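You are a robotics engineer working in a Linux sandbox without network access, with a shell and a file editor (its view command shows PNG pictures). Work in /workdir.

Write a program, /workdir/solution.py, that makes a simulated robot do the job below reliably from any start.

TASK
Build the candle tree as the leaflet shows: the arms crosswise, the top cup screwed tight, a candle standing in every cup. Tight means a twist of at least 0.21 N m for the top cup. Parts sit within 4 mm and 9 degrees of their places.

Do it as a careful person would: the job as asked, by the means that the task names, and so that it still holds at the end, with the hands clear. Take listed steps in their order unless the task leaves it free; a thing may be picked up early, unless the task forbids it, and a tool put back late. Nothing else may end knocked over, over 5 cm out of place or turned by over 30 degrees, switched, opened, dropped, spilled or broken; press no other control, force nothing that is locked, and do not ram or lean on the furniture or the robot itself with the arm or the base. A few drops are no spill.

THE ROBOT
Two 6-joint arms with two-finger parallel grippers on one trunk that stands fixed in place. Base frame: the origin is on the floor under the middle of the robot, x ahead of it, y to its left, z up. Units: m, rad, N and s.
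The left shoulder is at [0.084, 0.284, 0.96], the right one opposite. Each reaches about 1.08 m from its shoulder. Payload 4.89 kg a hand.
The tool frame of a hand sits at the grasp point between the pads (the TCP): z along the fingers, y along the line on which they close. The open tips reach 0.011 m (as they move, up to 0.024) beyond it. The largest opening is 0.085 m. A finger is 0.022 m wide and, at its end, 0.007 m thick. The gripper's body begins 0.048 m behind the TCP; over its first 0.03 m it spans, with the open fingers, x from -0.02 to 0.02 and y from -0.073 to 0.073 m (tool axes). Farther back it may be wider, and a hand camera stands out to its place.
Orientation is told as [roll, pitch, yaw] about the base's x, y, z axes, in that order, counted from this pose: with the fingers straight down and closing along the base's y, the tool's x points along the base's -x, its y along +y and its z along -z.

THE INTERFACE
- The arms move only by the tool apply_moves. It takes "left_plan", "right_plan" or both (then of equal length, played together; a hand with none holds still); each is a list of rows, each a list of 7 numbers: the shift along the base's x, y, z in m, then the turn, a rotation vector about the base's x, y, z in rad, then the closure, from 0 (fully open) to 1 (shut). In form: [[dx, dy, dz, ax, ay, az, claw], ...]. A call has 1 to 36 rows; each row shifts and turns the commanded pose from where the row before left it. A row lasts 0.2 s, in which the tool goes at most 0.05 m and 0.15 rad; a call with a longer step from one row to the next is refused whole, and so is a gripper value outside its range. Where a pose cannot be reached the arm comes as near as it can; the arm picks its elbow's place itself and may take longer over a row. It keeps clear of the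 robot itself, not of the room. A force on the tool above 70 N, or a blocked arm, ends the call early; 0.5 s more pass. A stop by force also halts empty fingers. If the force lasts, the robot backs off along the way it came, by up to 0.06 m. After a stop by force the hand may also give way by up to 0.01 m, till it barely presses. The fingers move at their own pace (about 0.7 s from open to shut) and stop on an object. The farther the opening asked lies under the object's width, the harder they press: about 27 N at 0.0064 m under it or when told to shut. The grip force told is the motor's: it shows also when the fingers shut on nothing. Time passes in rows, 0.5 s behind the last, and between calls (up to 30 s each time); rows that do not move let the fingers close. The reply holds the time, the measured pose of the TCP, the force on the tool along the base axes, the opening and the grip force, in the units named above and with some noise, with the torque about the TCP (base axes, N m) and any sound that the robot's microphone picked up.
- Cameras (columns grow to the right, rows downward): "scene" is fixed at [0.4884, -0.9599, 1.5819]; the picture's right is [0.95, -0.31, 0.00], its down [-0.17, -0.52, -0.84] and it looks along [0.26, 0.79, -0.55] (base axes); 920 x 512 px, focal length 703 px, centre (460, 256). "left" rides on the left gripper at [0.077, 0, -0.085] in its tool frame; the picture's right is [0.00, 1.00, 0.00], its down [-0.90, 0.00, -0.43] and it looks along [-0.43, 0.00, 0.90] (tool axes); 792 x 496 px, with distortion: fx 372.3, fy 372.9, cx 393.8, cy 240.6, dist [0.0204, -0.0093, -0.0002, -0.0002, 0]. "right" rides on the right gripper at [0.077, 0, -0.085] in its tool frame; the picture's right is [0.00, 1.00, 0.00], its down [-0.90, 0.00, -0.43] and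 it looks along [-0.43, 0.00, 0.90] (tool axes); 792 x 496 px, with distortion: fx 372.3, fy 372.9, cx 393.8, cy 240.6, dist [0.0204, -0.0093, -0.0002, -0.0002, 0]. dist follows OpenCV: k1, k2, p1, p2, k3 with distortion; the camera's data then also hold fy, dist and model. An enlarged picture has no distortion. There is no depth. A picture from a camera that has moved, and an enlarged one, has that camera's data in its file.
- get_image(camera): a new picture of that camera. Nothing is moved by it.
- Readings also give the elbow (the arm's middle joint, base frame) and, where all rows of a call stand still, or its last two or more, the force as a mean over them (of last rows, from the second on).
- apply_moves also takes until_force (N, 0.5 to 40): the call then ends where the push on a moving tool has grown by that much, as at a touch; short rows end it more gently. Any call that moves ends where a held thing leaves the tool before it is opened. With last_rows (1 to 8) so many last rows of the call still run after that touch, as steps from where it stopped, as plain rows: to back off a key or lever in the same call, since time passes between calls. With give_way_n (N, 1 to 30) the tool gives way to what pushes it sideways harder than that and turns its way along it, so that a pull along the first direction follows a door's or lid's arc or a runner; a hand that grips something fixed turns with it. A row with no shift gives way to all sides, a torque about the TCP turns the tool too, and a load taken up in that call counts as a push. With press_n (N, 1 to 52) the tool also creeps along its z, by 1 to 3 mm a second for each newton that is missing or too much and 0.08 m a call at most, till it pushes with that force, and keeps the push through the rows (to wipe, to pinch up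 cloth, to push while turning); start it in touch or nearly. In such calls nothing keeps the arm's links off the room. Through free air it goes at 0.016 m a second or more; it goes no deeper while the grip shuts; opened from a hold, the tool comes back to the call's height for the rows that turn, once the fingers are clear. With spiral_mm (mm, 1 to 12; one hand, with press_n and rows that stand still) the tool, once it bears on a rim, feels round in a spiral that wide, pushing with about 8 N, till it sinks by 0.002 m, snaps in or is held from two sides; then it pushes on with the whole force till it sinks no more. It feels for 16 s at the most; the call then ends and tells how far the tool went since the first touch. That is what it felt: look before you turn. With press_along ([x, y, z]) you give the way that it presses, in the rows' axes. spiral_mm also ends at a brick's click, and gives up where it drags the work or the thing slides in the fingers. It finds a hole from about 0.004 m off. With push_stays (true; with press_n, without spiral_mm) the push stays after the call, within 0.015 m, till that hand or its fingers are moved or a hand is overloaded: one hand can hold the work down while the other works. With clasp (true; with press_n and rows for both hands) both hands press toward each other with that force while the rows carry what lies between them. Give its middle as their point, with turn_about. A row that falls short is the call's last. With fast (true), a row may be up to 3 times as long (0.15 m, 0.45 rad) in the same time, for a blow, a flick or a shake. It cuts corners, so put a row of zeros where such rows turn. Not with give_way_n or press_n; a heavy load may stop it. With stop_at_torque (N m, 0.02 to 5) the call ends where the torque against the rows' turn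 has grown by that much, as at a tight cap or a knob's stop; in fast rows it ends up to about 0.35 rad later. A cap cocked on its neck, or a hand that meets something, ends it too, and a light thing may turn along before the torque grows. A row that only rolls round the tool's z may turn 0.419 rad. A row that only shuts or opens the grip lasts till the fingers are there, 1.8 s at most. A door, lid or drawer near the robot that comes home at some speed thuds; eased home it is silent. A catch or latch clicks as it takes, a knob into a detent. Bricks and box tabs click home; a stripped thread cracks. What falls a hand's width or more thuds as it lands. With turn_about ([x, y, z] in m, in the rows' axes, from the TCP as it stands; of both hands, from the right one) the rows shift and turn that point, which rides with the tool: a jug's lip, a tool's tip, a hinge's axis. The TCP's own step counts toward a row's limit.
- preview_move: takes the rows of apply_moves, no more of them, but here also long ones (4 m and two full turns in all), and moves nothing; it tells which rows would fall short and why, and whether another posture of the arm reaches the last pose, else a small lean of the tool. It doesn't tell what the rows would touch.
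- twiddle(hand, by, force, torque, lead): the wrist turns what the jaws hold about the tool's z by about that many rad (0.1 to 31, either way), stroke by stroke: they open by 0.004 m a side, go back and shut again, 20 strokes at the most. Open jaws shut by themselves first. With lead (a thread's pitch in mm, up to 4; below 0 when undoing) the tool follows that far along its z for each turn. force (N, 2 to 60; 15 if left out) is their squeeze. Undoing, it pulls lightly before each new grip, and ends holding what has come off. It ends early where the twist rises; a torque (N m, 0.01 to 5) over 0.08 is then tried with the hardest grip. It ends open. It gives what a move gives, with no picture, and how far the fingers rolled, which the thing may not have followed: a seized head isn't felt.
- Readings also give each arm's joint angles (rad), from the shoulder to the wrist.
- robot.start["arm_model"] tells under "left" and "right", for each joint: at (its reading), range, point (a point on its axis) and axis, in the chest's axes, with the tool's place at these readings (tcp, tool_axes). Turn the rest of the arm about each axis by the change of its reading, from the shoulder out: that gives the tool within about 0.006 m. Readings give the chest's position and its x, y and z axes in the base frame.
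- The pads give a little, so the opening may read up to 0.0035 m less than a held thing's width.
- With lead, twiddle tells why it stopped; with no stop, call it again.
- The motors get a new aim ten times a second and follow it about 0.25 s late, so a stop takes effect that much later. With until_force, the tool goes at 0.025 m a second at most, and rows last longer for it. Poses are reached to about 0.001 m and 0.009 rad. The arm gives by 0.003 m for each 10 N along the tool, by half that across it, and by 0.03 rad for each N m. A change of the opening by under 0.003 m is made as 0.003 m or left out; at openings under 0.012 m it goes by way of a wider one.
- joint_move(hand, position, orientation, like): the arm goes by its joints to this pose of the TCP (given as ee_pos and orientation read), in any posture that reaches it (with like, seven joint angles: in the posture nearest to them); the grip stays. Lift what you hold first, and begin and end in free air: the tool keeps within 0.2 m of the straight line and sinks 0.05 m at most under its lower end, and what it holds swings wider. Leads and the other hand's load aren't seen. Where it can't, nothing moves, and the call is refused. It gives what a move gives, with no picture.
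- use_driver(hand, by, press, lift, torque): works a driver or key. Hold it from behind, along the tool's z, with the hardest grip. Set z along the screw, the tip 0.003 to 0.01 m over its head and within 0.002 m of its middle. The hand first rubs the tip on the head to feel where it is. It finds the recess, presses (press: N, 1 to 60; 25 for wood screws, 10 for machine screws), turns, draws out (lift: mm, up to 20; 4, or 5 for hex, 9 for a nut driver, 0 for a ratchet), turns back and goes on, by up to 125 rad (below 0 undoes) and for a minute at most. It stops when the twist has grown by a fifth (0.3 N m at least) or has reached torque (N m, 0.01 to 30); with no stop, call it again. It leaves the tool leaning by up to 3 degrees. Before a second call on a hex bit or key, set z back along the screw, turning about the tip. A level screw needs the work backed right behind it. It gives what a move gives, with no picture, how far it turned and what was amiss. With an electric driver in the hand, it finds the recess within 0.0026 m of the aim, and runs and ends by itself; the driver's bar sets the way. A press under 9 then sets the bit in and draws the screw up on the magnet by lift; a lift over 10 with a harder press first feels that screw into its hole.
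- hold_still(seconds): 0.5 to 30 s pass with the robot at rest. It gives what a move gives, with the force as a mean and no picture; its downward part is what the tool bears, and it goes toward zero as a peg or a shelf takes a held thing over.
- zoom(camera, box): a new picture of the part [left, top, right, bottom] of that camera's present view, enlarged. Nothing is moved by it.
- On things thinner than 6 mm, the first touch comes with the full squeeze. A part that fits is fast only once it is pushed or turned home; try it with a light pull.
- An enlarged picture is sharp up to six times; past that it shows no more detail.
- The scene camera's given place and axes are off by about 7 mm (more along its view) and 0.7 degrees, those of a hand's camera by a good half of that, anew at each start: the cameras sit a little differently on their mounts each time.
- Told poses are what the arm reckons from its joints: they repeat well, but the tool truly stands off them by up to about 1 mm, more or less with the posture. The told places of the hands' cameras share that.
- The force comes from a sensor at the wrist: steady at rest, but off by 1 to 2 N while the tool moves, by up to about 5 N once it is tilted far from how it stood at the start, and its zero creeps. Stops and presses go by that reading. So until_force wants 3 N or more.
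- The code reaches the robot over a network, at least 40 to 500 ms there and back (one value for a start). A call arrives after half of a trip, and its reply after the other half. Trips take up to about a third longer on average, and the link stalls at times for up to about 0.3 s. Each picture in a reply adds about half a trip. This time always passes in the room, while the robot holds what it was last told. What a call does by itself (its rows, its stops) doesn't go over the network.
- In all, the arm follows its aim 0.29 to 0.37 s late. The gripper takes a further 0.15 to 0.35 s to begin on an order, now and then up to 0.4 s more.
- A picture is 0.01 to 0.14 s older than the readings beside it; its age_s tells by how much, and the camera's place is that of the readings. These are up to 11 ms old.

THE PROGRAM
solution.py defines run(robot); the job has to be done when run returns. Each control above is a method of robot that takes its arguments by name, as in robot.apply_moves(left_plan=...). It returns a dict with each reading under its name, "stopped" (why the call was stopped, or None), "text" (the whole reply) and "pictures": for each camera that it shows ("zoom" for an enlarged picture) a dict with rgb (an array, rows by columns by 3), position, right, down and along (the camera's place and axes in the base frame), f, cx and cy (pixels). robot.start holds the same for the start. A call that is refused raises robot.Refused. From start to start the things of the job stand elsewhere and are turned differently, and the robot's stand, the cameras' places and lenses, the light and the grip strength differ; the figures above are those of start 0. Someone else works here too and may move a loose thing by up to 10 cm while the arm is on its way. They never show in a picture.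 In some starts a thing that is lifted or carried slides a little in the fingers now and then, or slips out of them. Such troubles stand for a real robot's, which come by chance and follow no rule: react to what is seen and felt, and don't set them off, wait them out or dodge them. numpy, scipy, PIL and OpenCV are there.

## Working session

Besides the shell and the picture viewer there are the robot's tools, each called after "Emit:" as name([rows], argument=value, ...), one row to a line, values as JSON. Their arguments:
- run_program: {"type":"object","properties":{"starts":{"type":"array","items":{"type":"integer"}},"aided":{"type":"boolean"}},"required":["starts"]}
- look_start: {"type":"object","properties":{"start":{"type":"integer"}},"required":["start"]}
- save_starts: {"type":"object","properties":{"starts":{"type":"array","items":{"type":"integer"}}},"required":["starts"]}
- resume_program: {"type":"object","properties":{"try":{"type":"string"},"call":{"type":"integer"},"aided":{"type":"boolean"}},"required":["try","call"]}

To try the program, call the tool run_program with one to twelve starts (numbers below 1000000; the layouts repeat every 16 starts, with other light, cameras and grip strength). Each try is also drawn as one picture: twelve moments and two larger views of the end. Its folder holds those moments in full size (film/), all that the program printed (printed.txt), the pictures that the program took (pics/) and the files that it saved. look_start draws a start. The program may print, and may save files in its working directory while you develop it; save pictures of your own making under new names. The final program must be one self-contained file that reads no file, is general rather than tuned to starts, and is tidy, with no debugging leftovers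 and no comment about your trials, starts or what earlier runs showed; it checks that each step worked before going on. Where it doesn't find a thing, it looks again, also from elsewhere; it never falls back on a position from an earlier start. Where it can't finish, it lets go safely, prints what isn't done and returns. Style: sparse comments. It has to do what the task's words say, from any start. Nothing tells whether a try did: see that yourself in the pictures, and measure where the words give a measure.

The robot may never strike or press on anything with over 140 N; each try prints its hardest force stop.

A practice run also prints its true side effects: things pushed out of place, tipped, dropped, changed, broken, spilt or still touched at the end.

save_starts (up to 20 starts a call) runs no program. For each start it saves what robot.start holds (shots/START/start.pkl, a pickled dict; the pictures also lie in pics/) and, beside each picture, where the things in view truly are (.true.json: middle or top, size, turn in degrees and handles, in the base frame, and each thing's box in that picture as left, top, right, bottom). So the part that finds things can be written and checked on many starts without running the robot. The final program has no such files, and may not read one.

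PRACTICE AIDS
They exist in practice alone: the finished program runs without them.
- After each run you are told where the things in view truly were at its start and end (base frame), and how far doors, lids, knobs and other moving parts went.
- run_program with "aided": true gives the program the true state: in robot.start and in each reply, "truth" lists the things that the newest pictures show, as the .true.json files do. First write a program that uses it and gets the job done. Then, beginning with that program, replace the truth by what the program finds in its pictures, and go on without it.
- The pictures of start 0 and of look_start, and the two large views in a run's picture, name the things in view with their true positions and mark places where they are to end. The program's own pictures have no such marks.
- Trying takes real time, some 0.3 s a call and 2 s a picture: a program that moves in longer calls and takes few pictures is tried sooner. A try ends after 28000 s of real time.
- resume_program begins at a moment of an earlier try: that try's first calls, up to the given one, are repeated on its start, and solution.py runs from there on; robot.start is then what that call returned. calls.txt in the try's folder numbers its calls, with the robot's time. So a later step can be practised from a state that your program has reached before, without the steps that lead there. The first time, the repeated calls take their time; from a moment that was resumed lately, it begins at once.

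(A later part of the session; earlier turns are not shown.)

Emit:
run_program(starts=[16,17,18,19,20,21,22,23,24,26,28,29], aided=true)

```text
start 16: the program did not end by itself; ended at 72 s after 33 calls; force stops 0; side effects: none; picture: runs/014_start16/film.png
truly, at the start (base frame, m): candle tree foot middle [0.77, 0.025, 0.822], turned 0.0 degrees; birch bead middle [0.996, 0.038, 0.754], turned -60.0 degrees; long arm middle [0.744, 0.399, 0.753], turned -84.0 degrees; birch bead middle [1.03, 0.48, 0.754], turned -18.0 degrees; medium arm middle [0.933, 0.533, 0.753], turned -119.0 degrees; birch bead middle [0.846, 0.332, 0.754], turned -171.0 degrees; short arm middle [0.937, 0.237, 0.753], turned 30.0 degrees; beeswax candle middle [0.852, -0.136, 0.788], turned -90.0 degrees; beeswax candle middle [0.852, -0.192, 0.788], turned -90.0 degrees; beeswax candle middle [0.852, -0.248, 0.788], turned -90.0 degrees; beeswax candle middle [0.852, -0.304, 0.788], turned -90.0 degrees; beeswax candle middle [0.908, -0.164, 0.788], turned -90.0 degrees; beeswax candle middle [0.908, -0.22, 0.788], turned -90.0 degrees; beeswax candle middle [0.908, -0.276, 0.788], turned -90.0 degrees; top cup middle [0.895, -0.028, 0.757], turned -79.0 degrees
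truly, at the end (base frame, m): candle tree foot middle [0.77, 0.025, 0.822], turned 0.0 degrees; birch bead middle [0.996, 0.038, 0.754], turned -60.0 degrees; long arm middle [0.744, 0.399, 0.753], turned -84.0 degrees; birch bead middle [1.03, 0.48, 0.754], turned -18.0 degrees; short arm middle [0.937, 0.237, 0.753], turned 30.0 degrees; beeswax candle middle [0.852, -0.136, 0.788], turned -90.0 degrees; beeswax candle middle [0.852, -0.192, 0.788], turned -90.0 degrees; beeswax candle middle [0.852, -0.248, 0.788], turned -90.0 degrees; beeswax candle middle [0.852, -0.304, 0.788], turned -90.0 degrees; beeswax candle middle [0.908, -0.164, 0.788], turned -90.0 degrees; beeswax candle middle [0.908, -0.22, 0.788], turned -90.0 degrees; beeswax candle middle [0.908, -0.276, 0.788], turned -90.0 degrees; top cup middle [0.895, -0.028, 0.757], turned -79.0 degrees; leaflet middle [1.168, 0.027, 0.873], turned -90.0 degrees

start 17: the program ran to its end; ended at 1023 s after 424 calls; force stops 0; side effects: none; picture: runs/014_start17/film.png
truly, at the start (base frame, m): candle tree foot middle [0.854, 0.148, 0.822], turned 157.0 degrees; birch bead middle [0.906, 0.344, 0.754], turned 42.0 degrees; long arm middle [0.686, 0.484, 0.753], turned -102.0 degrees; birch bead middle [0.708, 0.16, 0.754], turned -164.0 degrees; medium arm middle [0.818, 0.457, 0.753], turned -72.0 degrees; birch bead middle [0.664, 0.265, 0.754], turned 150.0 degrees; short arm middle [0.95, 0.531, 0.753], turned 43.0 degrees; beeswax candle middle [0.802, -0.086, 0.788], turned -90.0 degrees; beeswax candle middle [0.802, -0.142, 0.788], turned -90.0 degrees; beeswax candle middle [0.802, -0.198, 0.788], turned -90.0 degrees; beeswax candle middle [0.802, -0.254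, 0.788], turned -90.0 degrees; beeswax candle middle [0.858, -0.114, 0.788], turned -90.0 degrees; beeswax candle middle [0.858, -0.17, 0.788], turned -90.0 degrees; beeswax candle middle [0.858, -0.226, 0.788], turned -90.0 degrees; top cup middle [0.704, -0.084, 0.757], turned -102.0 degrees
truly, at the end (base frame, m): candle tree foot middle [0.854, 0.147, 0.822], turned 147.0 degrees; birch bead middle [0.854, 0.147, 0.826], turned 47.0 degrees; long arm middle [0.854, 0.146, 0.813], turned -123.0 degrees; birch bead middle [0.854, 0.147, 0.786], turned -160.0 degrees; medium arm middle [0.854, 0.147, 0.853], turned 147.0 degrees; birch bead middle [0.854, 0.146, 0.866], turned 126.0 degrees; short arm middle [0.854, 0.146, 0.893], turned 57.0 degrees; beeswax candle middle [0.916, 0.243, 0.854], turned -32.0 degrees; beeswax candle middle [0.928, 0.099, 0.894], turned -78.0 degrees; beeswax candle middle [0.886, 0.196, 0.934], turned -62.0 degrees; beeswax candle middle [0.854, 0.147, 0.954], turned -64.0 degrees; beeswax candle middle [0.792, 0.049, 0.854], turned -93.0 degrees; beeswax candle middle [0.78, 0.194, 0.894], turned -48.0 degrees; beeswax candle middle [0.821, 0.096, 0.934], turned -63.0 degrees; top cup middle [0.854, 0.147, 0.909], turned 133.0 degrees
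Trouble: the medium arm is not where it was
Trouble: the long arm is not where it was
done

start 18: the program ran to its end; ended at 1479 s after 565 calls; force stops 0; side effects: none; picture: runs/014_start18/film.png
truly, at the start (base frame, m): candle tree foot middle [0.897, 0.088, 0.822], turned -61.0 degrees; birch bead middle [0.79, 0.425, 0.754], turned -118.0 degrees; long arm middle [0.654, 0.391, 0.753], turned 97.0 degrees; birch bead middle [0.745, 0.291, 0.754], turned -121.0 degrees; medium arm middle [0.716, 0.143, 0.753], turned 62.0 degrees; birch bead middle [0.958, 0.212, 0.754], turned -4.0 degrees; short arm middle [0.96, 0.545, 0.753], turned 139.0 degrees; beeswax candle middle [0.802, -0.086, 0.788], turned -90.0 degrees; beeswax candle middle [0.802, -0.142, 0.788], turned -90.0 degrees; beeswax candle middle [0.802, -0.198, 0.788], turned -90.0 degrees; beeswax candle middle [0.802, -0.254, 0.788], turned -90.0 degrees; beeswax candle middle [0.858, -0.114, 0.788], turned -90.0 degrees; beeswax candle middle [0.858, -0.17, 0.788], turned -90.0 degrees; beeswax candle middle [0.858, -0.226, 0.788], turned -90.0 degrees; top cup middle [0.944, -0.095, 0.757], turned 86.0 degrees
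truly, at the end (base frame, m): candle tree foot middle [0.871, 0.112, 0.822], turned -68.0 degrees; birch bead middle [0.872, 0.111, 0.866], turned -157.0 degrees; long arm middle [0.871, 0.112, 0.813], turned -69.0 degrees; birch bead middle [0.872, 0.112, 0.826], turned -145.0 degrees; medium arm middle [0.872, 0.111, 0.853], turned 21.0 degrees; birch bead middle [0.872, 0.111, 0.786], turned -25.0 degrees; short arm middle [0.871, 0.112, 0.893], turned 111.0 degrees; beeswax candle middle [0.913, 0.004, 0.854], turned -22.0 degrees; beeswax candle middle [0.953, 0.143, 0.894], turned -69.0 degrees; beeswax candle middle [0.892, 0.056, 0.934], turned -69.0 degrees; beeswax candle middle [0.871, 0.112, 0.954], turned -78.0 degrees; beeswax candle middle [0.829, 0.219, 0.854], turned -44.0 degrees; beeswax candle middle [0.79, 0.079, 0.894], turned -113.0 degrees; beeswax candle middle [0.85, 0.167, 0.934], turned -51.0 degrees; top cup middle [0.871, 0.112, 0.909], turned -15.0 degrees
Trouble: the short arm is not where it was
Trouble: the short arm slipped out of the left hand
Trouble: the long arm is not where it was
done

start 19: the program ran to its end; ended at 1310 s after 537 calls; force stops 0; side effects: none; picture: runs/014_start19/film.png
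truly, at the start (base frame, m): candle tree foot middle [0.792, 0.063, 0.822], turned 72.0 degrees; birch bead middle [1.004, 0.548, 0.754], turned 158.0 degrees; long arm middle [0.897, 0.216, 0.753], turned -174.0 degrees; birch bead middle [1.046, 0.312, 0.754], turned -139.0 degrees; medium arm middle [0.673, 0.346, 0.753], turned 81.0 degrees; birch bead middle [0.982, 0.318, 0.754], turned -120.0 degrees; short arm middle [0.812, 0.327, 0.753], turned -4.0 degrees; beeswax candle middle [0.802, -0.136, 0.788], turned -90.0 degrees; beeswax candle middle [0.802, -0.192, 0.788], turned -90.0 degrees; beeswax candle middle [0.802, -0.248, 0.788], turned -90.0 degrees; beeswax candle middle [0.802, -0.304, 0.788], turned -90.0 degrees; beeswax candle middle [0.858, -0.164, 0.788], turned -90.0 degrees; beeswax candle middle [0.858, -0.22, 0.788], turned -90.0 degrees; beeswax candle middle [0.858, -0.276, 0.788], turned -90.0 degrees; top cup middle [0.66, -0.137, 0.757], turned -42.0 degrees
truly, at the end (base frame, m): candle tree foot middle [0.792, 0.063, 0.822], turned 54.0 degrees; birch bead middle [0.791, 0.063, 0.866], turned 104.0 degrees; long arm middle [0.792, 0.063, 0.813], turned -126.0 degrees; birch bead middle [0.791, 0.062, 0.826], turned -177.0 degrees; medium arm middle [0.792, 0.062, 0.853], turned -37.0 degrees; birch bead middle [0.791, 0.063, 0.786], turned -179.0 degrees; short arm middle [0.791, 0.063, 0.893], turned 53.0 degrees; beeswax candle middle [0.86, 0.156, 0.854], turned -36.0 degrees; beeswax candle middle [0.724, -0.03, 0.854], turned -97.0 degrees; beeswax candle middle [0.827, 0.11, 0.934], turned -53.0 degrees; beeswax candle middle [0.791, 0.063, 0.954], turned -65.0 degrees; beeswax candle middle [0.862, 0.009, 0.894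], turned -111.0 degrees; beeswax candle middle [0.721, 0.115, 0.894], turned -97.0 degrees; beeswax candle middle [0.755, 0.014, 0.934], turned -66.0 degrees; top cup middle [0.792, 0.063, 0.909], turned 172.0 degrees
Trouble: the bead does not go to its place
Trouble: the long arm is not where it was
done

start 20: the program ran to its end; ended at 1093 s after 393 calls; force stops 0; side effects: none; picture: runs/014_start20/film.png
truly, at the start (base frame, m): candle tree foot middle [0.784, 0.156, 0.822], turned 13.0 degrees; birch bead middle [0.899, 0.194, 0.754], turned -142.0 degrees; long arm middle [0.646, 0.244, 0.753], turned 99.0 degrees; birch bead middle [0.927, 0.122, 0.754], turned -115.0 degrees; medium arm middle [0.798, 0.389, 0.753], turned -74.0 degrees; birch bead middle [1.002, 0.487, 0.754], turned 2.0 degrees; short arm middle [0.942, 0.356, 0.753], turned 13.0 degrees; beeswax candle middle [0.802, -0.136, 0.788], turned -90.0 degrees; beeswax candle middle [0.802, -0.192, 0.788], turned -90.0 degrees; beeswax candle middle [0.802, -0.248, 0.788], turned -90.0 degrees; beeswax candle middle [0.802, -0.304, 0.788], turned -90.0 degrees; beeswax candle middle [0.858, -0.164, 0.788], turned -90.0 degrees; beeswax candle middle [0.858, -0.22, 0.788], turned -90.0 degrees; beeswax candle middle [0.858, -0.276, 0.788], turned -90.0 degrees; top cup middle [0.667, -0.185, 0.757], turned -42.0 degrees
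truly, at the end (base frame, m): candle tree foot middle [0.784, 0.155, 0.822], turned 13.0 degrees; birch bead middle [0.783, 0.155, 0.786], turned -131.0 degrees; long arm middle [0.784, 0.155, 0.813], turned 12.0 degrees; birch bead middle [0.784, 0.155, 0.826], turned -122.0 degrees; medium arm middle [0.784, 0.156, 0.853], turned -78.0 degrees; birch bead middle [0.785, 0.155, 0.866], turned -28.0 degrees; short arm middle [0.784, 0.155, 0.893], turned 12.0 degrees; beeswax candle middle [0.896, 0.18, 0.854], turned -63.0 degrees; beeswax candle middle [0.672, 0.131, 0.854], turned -93.0 degrees; beeswax candle middle [0.842, 0.168, 0.934], turned -60.0 degrees; beeswax candle middle [0.784, 0.155, 0.954], turned -63.0 degrees; beeswax candle middle [0.803, 0.069, 0.894], turned -108.0 degrees; beeswax candle middle [0.766, 0.241, 0.894], turned -34.0 degrees; beeswax candle middle [0.726, 0.143, 0.934], turned -64.0 degrees; top cup middle [0.784, 0.155, 0.909], turned 165.0 degrees
done

start 21: the program did not end by itself; ended at 74 s after 33 calls; force stops 0; side effects: none; picture: runs/014_start21/film.png
truly, at the start (base frame, m): candle tree foot middle [0.685, 0.149, 0.822], turned 59.0 degrees; birch bead middle [0.932, 0.509, 0.754], turned -78.0 degrees; long arm middle [0.728, 0.48, 0.753], turned -93.0 degrees; birch bead middle [0.965, 0.226, 0.754], turned -102.0 degrees; medium arm middle [0.825, 0.394, 0.753], turned 117.0 degrees; birch bead middle [0.869, 0.249, 0.754], turned -118.0 degrees; short arm middle [0.902, 0.145, 0.753], turned 156.0 degrees; beeswax candle middle [0.852, -0.036, 0.788], turned -90.0 degrees; beeswax candle middle [0.852, -0.092, 0.788], turned -90.0 degrees; beeswax candle middle [0.852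, -0.148, 0.788], turned -90.0 degrees; beeswax candle middle [0.852, -0.204, 0.788], turned -90.0 degrees; beeswax candle middle [0.908, -0.064, 0.788], turned -90.0 degrees; beeswax candle middle [0.908, -0.12, 0.788], turned -90.0 degrees; beeswax candle middle [0.908, -0.176, 0.788], turned -90.0 degrees; top cup middle [0.903, 0.069, 0.757], turned 92.0 degrees
truly, at the end (base frame, m): candle tree foot middle [0.685, 0.149, 0.822], turned 59.0 degrees; birch bead middle [0.932, 0.509, 0.754], turned -78.0 degrees; long arm middle [0.728, 0.48, 0.753], turned -93.0 degrees; birch bead middle [0.965, 0.226, 0.754], turned -102.0 degrees; medium arm middle [0.825, 0.394, 0.753], turned 117.0 degrees; birch bead middle [0.869, 0.249, 0.754], turned -118.0 degrees; short arm middle [0.902, 0.145, 0.753], turned 156.0 degrees; beeswax candle middle [0.852, -0.036, 0.788], turned -90.0 degrees; beeswax candle middle [0.852, -0.092, 0.788], turned -90.0 degrees; beeswax candle middle [0.852, -0.148, 0.788], turned -90.0 degrees; beeswax candle middle [0.852, -0.204, 0.788], turned -90.0 degrees; beeswax candle middle [0.908, -0.064, 0.788], turned -90.0 degrees; beeswax candle middle [0.908, -0.12, 0.788], turned -90.0 degrees; beeswax candle middle [0.908, -0.176, 0.788], turned -90.0 degrees; top cup middle [0.903, 0.069, 0.757], turned 92.0 degrees

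start 22: the program crashed; ended at 70 s after 33 calls; force stops 0; side effects: none; picture: runs/014_start22/film.png
truly, at the start (base frame, m): candle tree foot middle [0.843, 0.033, 0.822], turned -169.0 degrees; birch bead middle [0.986, 0.295, 0.754], turned -153.0 degrees; long arm middle [0.679, 0.362, 0.753], turned -102.0 degrees; birch bead middle [0.954, 0.193, 0.754], turned 68.0 degrees; medium arm middle [0.851, 0.243, 0.753], turned -113.0 degrees; birch bead middle [0.679, 0.158, 0.754], turned 105.0 degrees; short arm middle [0.859, 0.469, 0.753], turned -35.0 degrees; beeswax candle middle [0.802, -0.186, 0.788], turned -90.0 degrees; beeswax candle middle [0.802, -0.242, 0.788], turned -90.0 degrees; beeswax candle middle [0.802, -0.298, 0.788], turned -90.0 degrees; beeswax candle middle [0.802, -0.354, 0.788], turned -90.0 degrees; beeswax candle middle [0.858, -0.214, 0.788], turned -90.0 degrees; beeswax candle middle [0.858, -0.27, 0.788], turned -90.0 degrees; beeswax candle middle [0.858, -0.326, 0.788], turned -90.0 degrees; top cup middle [0.955, -0.268, 0.757], turned 25.0 degrees
truly, at the end (base frame, m): candle tree foot middle [0.843, 0.033, 0.822], turned -169.0 degrees; birch bead middle [0.986, 0.295, 0.754], turned -153.0 degrees; long arm middle [0.679, 0.362, 0.753], turned -102.0 degrees; birch bead middle [0.954, 0.193, 0.754], turned 68.0 degrees; medium arm middle [0.851, 0.243, 0.753], turned -113.0 degrees; birch bead middle [0.679, 0.158, 0.754], turned 105.0 degrees; short arm middle [0.859, 0.469, 0.753], turned -35.0 degrees; beeswax candle middle [0.802, -0.186, 0.788], turned -90.0 degrees; beeswax candle middle [0.802, -0.242, 0.788], turned -90.0 degrees; beeswax candle middle [0.802, -0.298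, 0.788], turned -90.0 degrees; beeswax candle middle [0.802, -0.354, 0.788], turned -90.0 degrees; beeswax candle middle [0.858, -0.214, 0.788], turned -90.0 degrees; beeswax candle middle [0.858, -0.27, 0.788], turned -90.0 degrees; beeswax candle middle [0.858, -0.326, 0.788], turned -90.0 degrees; top cup middle [0.955, -0.268, 0.757], turned 25.0 degrees; leaflet middle [1.165, -0.006, 0.873], turned -91.0 degrees
Traceback (most recent call last):
  File "solution.py", line 1394, in run
    job.work()
    ~~~~~~~~^^
  File "solution.py", line 1377, in work
    self.site_foot()
    ~~~~~~~~~~~~~~^^
  File "solution.py", line 1335, in site_foot
    site, quarter = choose_site(self.hands, self.foot, self.things, self.table)
                    ~~~~~~~~~~~^^^^^^^^^^^^^^^^^^^^^^^^^^^^^^^^^^^^^^^^^^^^^^^^
  File "solution.py", line 1002, in choose_site
    score = rehearse(hands, sites[i], quarter, things, table, best[0] + cost[i]) - cost[i]
            ~~~~~~~~^^^^^^^^^^^^^^^^^^^^^^^^^^^^^^^^^^^^^^^^^^^^^^^^^^^^^^^^^^^^
  File "solution.py", line 979, in rehearse
    transfer = choose(hands, step.kind, goal, step.rise, things, table)
  File "solution.py", line 917, in choose
    option = way(hands, thing, alike(goal, kind), rise, things, table)
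  File "solution.py", line 903, in relay
    for spot in itertools.islice(free_spots(hands, thing, things, table), 12):
                ~~~~~~~~~~~~~~~~^^^^^^^^^^^^^^^^^^^^^^^^^^^^^^^^^^^^^^^^^^^^^
  File "solution.py", line 888, in free_spots
    points = apply(spots, balls[:, :3])
  File "solution.py", line 57, in apply
    return points @ np.swapaxes(T[..., :3, :3], -1, -2) + T[..., None, :3, 3]
                                ~^^^^^^^^^^^^^
IndexError: too many indices for array: array is 1-dimensional, but 2 were indexed

start 23: the program ran to its end; ended at 975 s after 389 calls; force stops 0; side effects: none; picture: runs/014_start23/film.png
truly, at the start (base frame, m): candle tree foot middle [0.888, 0.131, 0.822], turned -98.0 degrees; birch bead middle [0.99, 0.228, 0.754], turned -177.0 degrees; long arm middle [0.685, 0.409, 0.753], turned -109.0 degrees; birch bead middle [0.91, 0.458, 0.754], turned -46.0 degrees; medium arm middle [0.795, 0.49, 0.753], turned 84.0 degrees; birch bead middle [0.994, 0.024, 0.754], turned 149.0 degrees; short arm middle [0.904, 0.334, 0.753], turned 138.0 degrees; beeswax candle middle [0.852, -0.086, 0.788], turned -90.0 degrees; beeswax candle middle [0.852, -0.142, 0.788], turned -90.0 degrees; beeswax candle middle [0.852, -0.198, 0.788], turned -90.0 degrees; beeswax candle middle [0.852, -0.254, 0.788], turned -90.0 degrees; beeswax candle middle [0.908, -0.114, 0.788], turned -90.0 degrees; beeswax candle middle [0.908, -0.17, 0.788], turned -90.0 degrees; beeswax candle middle [0.908, -0.226, 0.788], turned -90.0 degrees; top cup middle [0.791, 0.006, 0.757], turned -105.0 degrees
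truly, at the end (base frame, m): candle tree foot middle [0.889, 0.157, 0.822], turned -100.0 degrees; birch bead middle [0.89, 0.157, 0.786], turned -172.0 degrees; long arm middle [0.889, 0.157, 0.813], turned 80.0 degrees; birch bead middle [0.89, 0.157, 0.866], turned -72.0 degrees; medium arm middle [0.89, 0.158, 0.853], turned -11.0 degrees; birch bead middle [0.89, 0.157, 0.826], turned 136.0 degrees; short arm middle [0.89, 0.157, 0.893], turned -101.0 degrees; beeswax candle middle [0.869, 0.044, 0.854], turned -25.0 degrees; beeswax candle middle [0.909, 0.271, 0.854], turned -101.0 degrees; beeswax candle middle [0.901, 0.216, 0.934], turned -71.0 degrees; beeswax candle middle [0.889, 0.157, 0.954], turned -53.0 degrees; beeswax candle middle [0.976, 0.142, 0.894], turned -68.0 degrees; beeswax candle middle [0.803, 0.173, 0.894], turned -41.0 degrees; beeswax candle middle [0.878, 0.098, 0.934], turned -71.0 degrees; top cup middle [0.889, 0.157, 0.909], turned 130.0 degrees
done

start 24: the program ran to its end; ended at 1421 s after 591 calls; force stops 0; side effects: none; picture: runs/014_start24/film.png
truly, at the start (base frame, m): candle tree foot middle [0.866, -0.029, 0.822], turned -26.0 degrees; birch bead middle [0.956, 0.175, 0.754], turned -138.0 degrees; long arm middle [0.67, 0.227, 0.753], turned 86.0 degrees; birch bead middle [0.937, 0.38, 0.754], turned -77.0 degrees; medium arm middle [0.708, 0.495, 0.753], turned -117.0 degrees; birch bead middle [0.867, 0.183, 0.754], turned 163.0 degrees; short arm middle [0.853, 0.375, 0.753], turned -95.0 degrees; beeswax candle middle [0.802, -0.136, 0.788], turned -90.0 degrees; beeswax candle middle [0.802, -0.192, 0.788], turned -90.0 degrees; beeswax candle middle [0.802, -0.248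, 0.788], turned -90.0 degrees; beeswax candle middle [0.802, -0.304, 0.788], turned -90.0 degrees; beeswax candle middle [0.858, -0.164, 0.788], turned -90.0 degrees; beeswax candle middle [0.858, -0.22, 0.788], turned -90.0 degrees; beeswax candle middle [0.858, -0.276, 0.788], turned -90.0 degrees; top cup middle [0.649, -0.023, 0.757], turned 23.0 degrees
truly, at the end (base frame, m): candle tree foot middle [0.815, -0.003, 0.822], turned -33.0 degrees; birch bead middle [0.815, -0.003, 0.826], turned -173.0 degrees; long arm middle [0.814, -0.003, 0.813], turned 56.0 degrees; birch bead middle [0.815, -0.003, 0.866], turned -111.0 degrees; medium arm middle [0.815, -0.003, 0.853], turned 146.0 degrees; birch bead middle [0.815, -0.003, 0.786], turned 126.0 degrees; short arm middle [0.815, -0.003, 0.893], turned -124.0 degrees; beeswax candle middle [0.878, 0.092, 0.854], turned -33.0 degrees; beeswax candle middle [0.75, -0.099, 0.854], turned -94.0 degrees; beeswax candle middle [0.848, 0.047, 0.934], turned -49.0 degrees; beeswax candle middle [0.814, -0.003, 0.954], turned -75.0 degrees; beeswax candle middle [0.888, -0.053, 0.894], turned -125.0 degrees; beeswax candle middle [0.742, 0.046, 0.894], turned -94.0 degrees; beeswax candle middle [0.781, -0.053, 0.934], turned -79.0 degrees; top cup middle [0.815, -0.003, 0.909], turned -131.0 degrees
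Trouble: the long arm does not go to its place
Trouble: the long arm is not where it was
done

start 26: the program ran to its end; ended at 707 s after 325 calls; force stops 0; side effects: none; picture: runs/014_start26/film.png
truly, at the start (base frame, m): candle tree foot middle [0.892, -0.02, 0.822], turned -126.0 degrees; birch bead middle [0.831, 0.15, 0.754], turned -160.0 degrees; long arm middle [0.653, 0.033, 0.753], turned -113.0 degrees; birch bead middle [0.922, 0.313, 0.754], turned -156.0 degrees; medium arm middle [0.687, 0.319, 0.753], turned 126.0 degrees; birch bead middle [0.756, -0.117, 0.754], turned 172.0 degrees; short arm middle [0.888, 0.212, 0.753], turned -172.0 degrees; beeswax candle middle [0.802, -0.236, 0.788], turned -90.0 degrees; beeswax candle middle [0.802, -0.292, 0.788], turned -90.0 degrees; beeswax candle middle [0.802, -0.348, 0.788], turned -90.0 degrees; beeswax candle middle [0.802, -0.404, 0.788], turned -90.0 degrees; beeswax candle middle [0.858, -0.264, 0.788], turned -90.0 degrees; beeswax candle middle [0.858, -0.32, 0.788], turned -90.0 degrees; beeswax candle middle [0.858, -0.376, 0.788], turned -90.0 degrees; top cup middle [0.852, -0.166, 0.757], turned -157.0 degrees
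truly, at the end (base frame, m): candle tree foot middle [0.892, -0.02, 0.822], turned -126.0 degrees; birch bead middle [0.892, -0.02, 0.826], turned -132.0 degrees; long arm middle [0.892, -0.02, 0.813], turned -123.0 degrees; birch bead middle [0.892, -0.02, 0.866], turned -163.0 degrees; medium arm middle [0.892, -0.02, 0.853], turned 144.0 degrees; birch bead middle [0.892, -0.02, 0.786], turned -165.0 degrees; short arm middle [0.892, -0.02, 0.893], turned -126.0 degrees; beeswax candle middle [0.802, -0.236, 0.788], turned -90.0 degrees; beeswax candle middle [0.802, -0.292, 0.788], turned -90.0 degrees; beeswax candle middle [0.802, -0.348, 0.788], turned -90.0 degrees; beeswax candle middle [0.802, -0.404, 0.788], turned -90.0 degrees; beeswax candle middle [0.858, -0.264, 0.788], turned -90.0 degrees; beeswax candle middle [0.858, -0.32, 0.788], turned -90.0 degrees; beeswax candle middle [0.858, -0.376, 0.788], turned -90.0 degrees; top cup middle [0.852, -0.166, 0.757], turned -157.0 degrees
Trouble: the short arm slipped out of the right hand
Trouble: no top cup can be brought to its place
Trouble: no top cup can be brought to its place
Trouble: no top cup can be brought to its place
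Trouble: no top cup can be brought to its place
Trouble: no top cup can be brought to its place
Not done: top cup on the foot
Not done: candle on the long arm
Not done: candle on the long arm
Not done: candle on the medium arm
Not done: candle on the medium arm
Not done: candle on the short arm
Not done: candle on the short arm
Not done: candle on the top cup
not checked

start 28: the program ran to its end; ended at 1099 s after 459 calls; force stops 0; side effects: none; picture: runs/014_start28/film.png
truly, at the start (base frame, m): candle tree foot middle [0.896, 0.02, 0.822], turned -22.0 degrees; birch bead middle [0.943, 0.184, 0.754], turned -54.0 degrees; long arm middle [0.878, 0.506, 0.753], turned -16.0 degrees; birch bead middle [0.724, 0.207, 0.754], turned -81.0 degrees; medium arm middle [0.71, 0.376, 0.753], turned 4.0 degrees; birch bead middle [0.777, 0.063, 0.754], turned -170.0 degrees; short arm middle [0.89, 0.304, 0.753], turned 78.0 degrees; beeswax candle middle [0.802, -0.136, 0.788], turned -90.0 degrees; beeswax candle middle [0.802, -0.192, 0.788], turned -90.0 degrees; beeswax candle middle [0.802, -0.248, 0.788], turned -90.0 degrees; beeswax candle middle [0.802, -0.304, 0.788], turned -90.0 degrees; beeswax candle middle [0.858, -0.164, 0.788], turned -90.0 degrees; beeswax candle middle [0.858, -0.22, 0.788], turned -90.0 degrees; beeswax candle middle [0.858, -0.276, 0.788], turned -90.0 degrees; top cup middle [0.95, -0.237, 0.757], turned -138.0 degrees
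truly, at the end (base frame, m): candle tree foot middle [0.846, 0.146, 0.822], turned -24.0 degrees; birch bead middle [0.846, 0.146, 0.786], turned -18.0 degrees; long arm middle [0.846, 0.146, 0.813], turned 71.0 degrees; birch bead middle [0.847, 0.146, 0.866], turned -85.0 degrees; medium arm middle [0.846, 0.146, 0.853], turned -20.0 degrees; birch bead middle [0.846, 0.146, 0.826], turned -157.0 degrees; short arm middle [0.846, 0.146, 0.893], turned 65.0 degrees; beeswax candle middle [0.883, 0.255, 0.854], turned -102.0 degrees; beeswax candle middle [0.929, 0.116, 0.894], turned -62.0 degrees; beeswax candle middle [0.872, 0.201, 0.934], turned -70.0 degrees; beeswax candle middle [0.846, 0.146, 0.954], turned -71.0 degrees; beeswax candle middle [0.809, 0.037, 0.854], turned -79.0 degrees; beeswax candle middle [0.763, 0.176, 0.894], turned -20.0 degrees; beeswax candle middle [0.821, 0.092, 0.934], turned -66.0 degrees; top cup middle [0.846, 0.146, 0.909], turned 87.0 degrees
Trouble: the foot has moved
Trouble: the medium arm slipped out of the left hand
done

start 29: the program did not end by itself; ended at 70 s after 33 calls; force stops 0; side effects: none; picture: runs/014_start29/film.png
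truly, at the start (base frame, m): candle tree foot middle [0.647, -0.142, 0.822], turned -135.0 degrees; birch bead middle [0.854, 0.089, 0.754], turned 117.0 degrees; long arm middle [0.712, 0.142, 0.753], turned -106.0 degrees; birch bead middle [0.714, 0.392, 0.754], turned 119.0 degrees; medium arm middle [0.939, 0.213, 0.753], turned 100.0 degrees; birch bead middle [0.738, 0.329, 0.754], turned -130.0 degrees; short arm middle [0.875, 0.411, 0.753], turned 0.0 degrees; beeswax candle middle [0.802, -0.236, 0.788], turned -90.0 degrees; beeswax candle middle [0.802, -0.292, 0.788], turned -90.0 degrees; beeswax candle middle [0.802, -0.348, 0.788], turned -90.0 degrees; beeswax candle middle [0.802, -0.404, 0.788], turned -90.0 degrees; beeswax candle middle [0.858, -0.264, 0.788], turned -90.0 degrees; beeswax candle middle [0.858, -0.32, 0.788], turned -90.0 degrees; beeswax candle middle [0.858, -0.376, 0.788], turned -90.0 degrees; top cup middle [0.708, -0.332, 0.757], turned 131.0 degrees
truly, at the end (base frame, m): candle tree foot middle [0.647, -0.142, 0.822], turned -135.0 degrees; birch bead middle [0.854, 0.089, 0.754], turned 117.0 degrees; long arm middle [0.712, 0.142, 0.753], turned -106.0 degrees; birch bead middle [0.714, 0.392, 0.754], turned 119.0 degrees; medium arm middle [0.939, 0.213, 0.753], turned 100.0 degrees; birch bead middle [0.738, 0.329, 0.754], turned -130.0 degrees; short arm middle [0.875, 0.411, 0.753], turned 0.0 degrees; beeswax candle middle [0.802, -0.236, 0.788], turned -90.0 degrees; beeswax candle middle [0.802, -0.292, 0.788], turned -90.0 degrees; beeswax candle middle [0.802, -0.348, 0.788], turned -90.0 degrees; beeswax candle middle [0.802, -0.404, 0.788], turned -90.0 degrees; beeswax candle middle [0.858,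 -0.264, 0.788], turned -90.0 degrees; beeswax candle middle [0.858, -0.32, 0.788], turned -90.0 degrees; beeswax candle middle [0.858, -0.376, 0.788], turned -90.0 degrees; top cup middle [0.708, -0.332, 0.757], turned 131.0 degrees
```

```bash
cd /workdir; for s in 16 21 29 22 26; do echo "== $s"; cat runs/014_start$s/printed.txt | tail -3 | cut -c1-200; grep -v "^      " runs/014_start$s/log.txt | cut -c1-250 | head -11; grep "wall" runs/014_start$s/log.txt | tail -1; done; free -m; dmesg 2>/dev/null | tail -5; cat /sys/fs/cgroup/memory.events 2>/dev/null; cat /sys/fs/cgroup/memory.max /sys/fs/cgroup/memory.peak 2>/dev/null
```

```text
== 16
find leaflet [(0.67, array([1.166, 0.016, 0.851]), 0), (0.63, array([1.166, 0.064, 0.851]), 0)]
      #33 zoom left wall 87 cpu 4
== 21
find leaflet [(0.53, array([1.195, 0.229, 0.85 ]), 0), (0.47, array([1.204, 0.29 , 0.851]), 0)]
      #33 zoom left wall 75 cpu 3
== 29
find leaflet [(0.68, array([1.176, 0.048, 0.852]), 0), (0.58, array([1.177, 0.073, 0.852]), 0)]
      #33 zoom left wall 78 cpu 4
== 22
    return points @ np.swapaxes(T[..., :3, :3], -1, -2) + T[..., None, :3, 3]
                                ~^^^^^^^^^^^^^
IndexError: too many indices for array: array is 1-dimensional, but 2 were indexed
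find leaflet [(0.76, array([ 1.185, -0.006,  0.85 ]), 0), (0.63, array([1.186, 0.044, 0.85 ]), 0)]
find long arm [(0.75, array([0.679, 0.362, 0.745]), 0), (0.49, array([0.862, 0.268, 0.745]), 0)]
find medium arm [(0.73, array([0.851, 0.243, 0.745]), 0), (0.41, array([0.85 , 0.244, 0.759]), 180)]
find short arm [(0.72, array([0.859, 0.469, 0.745]), 0), (0.54, array([1.116, 0.614, 0.753]), 90)]
find candle [(0.58, array([ 0.857, -0.327,  0.783]), 0), (0.5, array([1.141, 0.645, 0.783]), 0), (0.48, array([ 0.806, -0.37 ,  0.783]), 0)]
find top cup [(0.71, array([ 0.954, -0.269,  0.756]), 0), (0.62, array([ 0.954, -0.269,  0.756]), 180)]
find bead [(0.67, array([0.987, 0.294, 0.753]), 0), (0.62, array([0.986, 0.295, 0.754]), 90), (0.62, array([0.679, 0.158, 0.753]), 90)]
calibrated 0.7385822104882911 [ 0.58  -0.575] [ 1.3  -0.74] [array([-1.417,  1.284, -1.45 ,  5.667, -1.505,  3.474]), array([ 4.292, -0.193,  7.341,  3.426, -4.652,  6.354])]
things [('foot', [0.843, 0.033, 0.739], 10, 0), ('leaflet', [1.072, -0.004, 0.739], -91, 0), ('long arm', [0.679, 0.362, 0.739], 78, 0), ('medium arm', [0.851, 0.243, 0.739], -113, 0), ('short arm', [0.859, 0.469, 0.74], 145, 0), ('candle', [0.802, -
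      #33 zoom left wall 74 cpu 3
== 26
Not done: candle on the short arm
Not done: candle on the top cup
not checked
find leaflet [(0.77, array([1.119, 0.043, 0.851]), 0), (0.55, array([1.113, 0.066, 0.851]), 0)]
find long arm [(0.75, array([0.653, 0.032, 0.746]), 0), (0.52, array([0.943, 0.219, 0.746]), 0)]
find medium arm [(0.79, array([0.687, 0.319, 0.746]), 0), (0.52, array([0.687, 0.32 , 0.761]), 180)]
find short arm [(0.75, array([0.888, 0.212, 0.746]), 0), (0.5, array([0.887, 0.211, 0.761]), 180)]
find candle [(0.58, array([ 0.858, -0.32 ,  0.785]), 0), (0.46, array([1.139, 0.639, 0.785]), 0), (0.42, array([ 0.802, -0.409,  0.785]), 0)]
find top cup [(0.73, array([ 0.851, -0.166,  0.758]), 0), (0.62, array([ 0.851, -0.166,  0.757]), 180)]
find bead [(0.74, array([0.831, 0.15 , 0.754]), 0), (0.73, array([0.922, 0.313, 0.754]), 0), (0.63, array([0.831, 0.15 , 0.755]), 90)]
calibrated 0.7393060263827557 [ 0.52  -0.635] [1.3  0.57] [array([-1.665, -1.038,  0.964,  2.395,  3.069, -3.841]), array([  0.226,   0.385,  -0.326,  -0.643, -11.87 ,   1.83 ])]
find candle [(0.45, array([ 1.097, -0.579,  0.749]), 90), (0.43, array([1.005, 0.581, 0.749]), 90)]
things [('foot', [0.892, -0.02, 0.739], 54, 0), ('leaflet', [1.007, 0.037, 0.74], -87, 0), ('long arm', [0.653, 0.033, 0.74], -113, 0), ('medium arm', [0.687, 0.319, 0.74], 126, 0), ('short arm', [0.888, 0.212, 0.74], 8, 0), ('candle', [0.858, -0.264
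site [0. 0.] 0 54.00322505325101
      #324 get_image right wall 1128 cpu 293
               total        used        free      shared  buff/cache   available
Mem:            3984         290        3771          13          94        3694
Swap:              0           0           0
```

```bash
cd /workdir; for s in 17 18 19 20 23 24 26 28; do echo "== $s $(grep wall runs/014_start$s/log.txt | tail -1)"; grep -E "^(calibrated|site|TROUBLE|  torques)" runs/014_start$s/log.txt | cut -c1-170; grep twidd runs/014_start$s/log.txt | sed 's/.*gap=/   gap=/' | tail -1; done
```

```text
== 17       #423 get_image left wall 1439 cpu 79
calibrated 0.7388073620323813 [ 0.515 -0.485] [1.3  0.72] [array([-2.638,  1.111, -8.714, -2.193, -6.963, -1.28 ]), array([-3.112,  0.059,  4.822, -2.133, -1.282, -7.563]
site [0. 0.] 0 68.00079173620931
TROUBLE the medium arm is not where it was
  torques [0.   0.   0.36 0.29] -0.03
TROUBLE the long arm is not where it was
   gap=0.0472 ['fingers rolled: 6.458', 'strokes: 5', 'stopped: it turns too hard, or the strokes slip, at about 0.42 N m']
== 18       #564 get_image left wall 1872 cpu 92
calibrated 0.7386303234856431 [ 0.525 -0.66 ] [1.3  0.72] [array([3.401, 2.105, 6.85 , 1.145, 3.054, 0.814]), array([-1.248, -0.701, -5.741, -0.531,  1.319,  1.219])]
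site [-0.025  0.025] 1 28.999389617043636
TROUBLE the short arm is not where it was
TROUBLE the short arm slipped out of the left hand
  torques [0.   0.   0.29 0.29] 0.01
TROUBLE the long arm is not where it was
   gap=0.0473 ['fingers rolled: 6.562', 'strokes: 5', 'stopped: it turns too hard, or the strokes slip, at about 0.38 N m']
== 19       #536 get_image left wall 1793 cpu 77
calibrated 0.7403407833888221 [ 0.575 -0.525] [1.3  0.67] [array([ 3.627,  0.661, 12.368,  1.093, -2.169, -4.41 ]), array([-2.905,  2.33 , -1.716, -5.191, -5.475,  3.823]
site [0. 0.] 0 72.00821593353332
TROUBLE the bead does not go to its place
  torques [0.    0.    0.475 0.475] 0.015000000000000001
TROUBLE the long arm is not where it was
   gap=0.048 ['fingers rolled: 6.632', 'strokes: 6', 'stopped: it turns too hard, or the strokes slip, at about 0.48 N m']
== 20       #392 get_image left wall 1550 cpu 68
calibrated 0.7407250627395842 [ 0.585 -0.53 ] [1.3   0.665] [array([ 4.885,  0.853, -0.904, -4.838,  0.847,  3.092]), array([ 2.988,  4.234,  6.159,  1.525, -0.808, -0.18
site [0. 0.] 0 13.003862672094462
  torques [0.    0.    0.348 0.357] -0.0075
   gap=0.0475 ['fingers rolled: 6.685', 'strokes: 6', 'stopped: it turns too hard, or the strokes slip, at about 0.40 N m']
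== 23       #388 get_image left wall 1447 cpu 68
calibrated 0.7409400525687628 [ 0.635 -0.475] [1.3  0.72] [array([  1.742,  -2.476,   1.157,   2.776, -10.14 ,  -0.052]), array([ 0.76 , -2.663, -4.146, -3.484,  0.327, -
site [0.    0.025] 0 82.00472125425644
  torques [0.    0.    0.168 0.168 0.168 0.188 0.198 0.177 0.198 0.237 0.228 0.247 0.198 0.247 0.237 0.287 0.268 0.278 0.307 0.357] 0.0025
   gap=0.0479 ['fingers rolled: 6.51', 'strokes: 6', 'stopped: it turns too hard, or the strokes slip, at about 0.43 N m']
== 24       #590 get_image right wall 1810 cpu 77
calibrated 0.739304557188665 [ 0.52  -0.535] [1.3   0.665] [array([-3.97 , -4.808,  0.63 ,  2.025,  4.6  ,  5.28 ]), array([-0.048,  4.59 ,  2.846, -2.532,  2.526, -0.662
site [-0.05   0.025] 0 64.0066037387609
TROUBLE the long arm does not go to its place
  torques [0.    0.    0.365 0.355] -0.005
TROUBLE the long arm is not where it was
   gap=0.0476 ['fingers rolled: 6.388', 'strokes: 5', 'stopped: it turns too hard, or the strokes slip, at about 0.48 N m']
== 26       #324 get_image right wall 1128 cpu 293
calibrated 0.7393060263827557 [ 0.52  -0.635] [1.3  0.57] [array([-1.665, -1.038,  0.964,  2.395,  3.069, -3.841]), array([  0.226,   0.385,  -0.326,  -0.643, -11.87 ,   
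site [0. 0.] 0 54.00322505325101
TROUBLE the short arm slipped out of the right hand
TROUBLE no top cup can be brought to its place
TROUBLE no top cup can be brought to its place
TROUBLE no top cup can be brought to its place
TROUBLE no top cup can be brought to its place
TROUBLE no top cup can be brought to its place
== 28       #458 get_image left wall 1527 cpu 88
TROUBLE the foot has moved
calibrated 0.7390092327640401 [ 0.515 -0.53 ] [1.3   0.665] [array([-0.089, -2.288, -3.695,  6.822,  0.831,  1.962]), array([ 0.664, -0.653, -6.04 , -2.089, -0.047,  0.73
site [-0.1   0.05] 0 67.00532176970073
TROUBLE the medium arm slipped out of the left hand
  torques [0.   0.   0.36 0.34] -0.01
   gap=0.0472 ['fingers rolled: 6.475', 'strokes: 6', 'stopped: it turns too hard, or the strokes slip, at about 0.47 N m']
```

```bash
cd /workdir && ls && ls dev runs && wc -l dev/p*.py && free -m
```

```text
dev
dev_old
pics
runs
shots
solution.py
start0
tools_montage.py
dev:
build.py
core.py
load.py
log.py
meas.py
mini.py
off.py
p1_geometry.py
p2_hand.py
p3_sight.py
p4_fit.py
p5_find.py
p6_plan.py
p7_job.py
p8_dev.py
sub.py
t_phys.py
t_screw.py
t_survey.py

runs:
002_start0
003_start0
004_start4
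005_start4
006_start4
007_start14
008_start14
009_start14
010_start14
011_start0
011_start1
011_start10
011_start11
011_start2
011_start3
011_start4
011_start5
011_start6
011_start7
011_start8
011_start9
012_start9
013_start9
014_start16
014_start17
014_start18
014_start19
014_start20
014_start21
014_start22
014_start23
014_start24
014_start26
014_start28
014_start29
  154 dev/p1_geometry.py
  208 dev/p2_hand.py
  206 dev/p3_sight.py
   70 dev/p4_fit.py
  151 dev/p5_find.py
  216 dev/p6_plan.py
  393 dev/p7_job.py
   59 dev/p8_dev.py
 1457 total
               total        used        free      shared  buff/cache   available
Mem:            3984         294        3767          13          93        3690
Swap:              0           0           0
```

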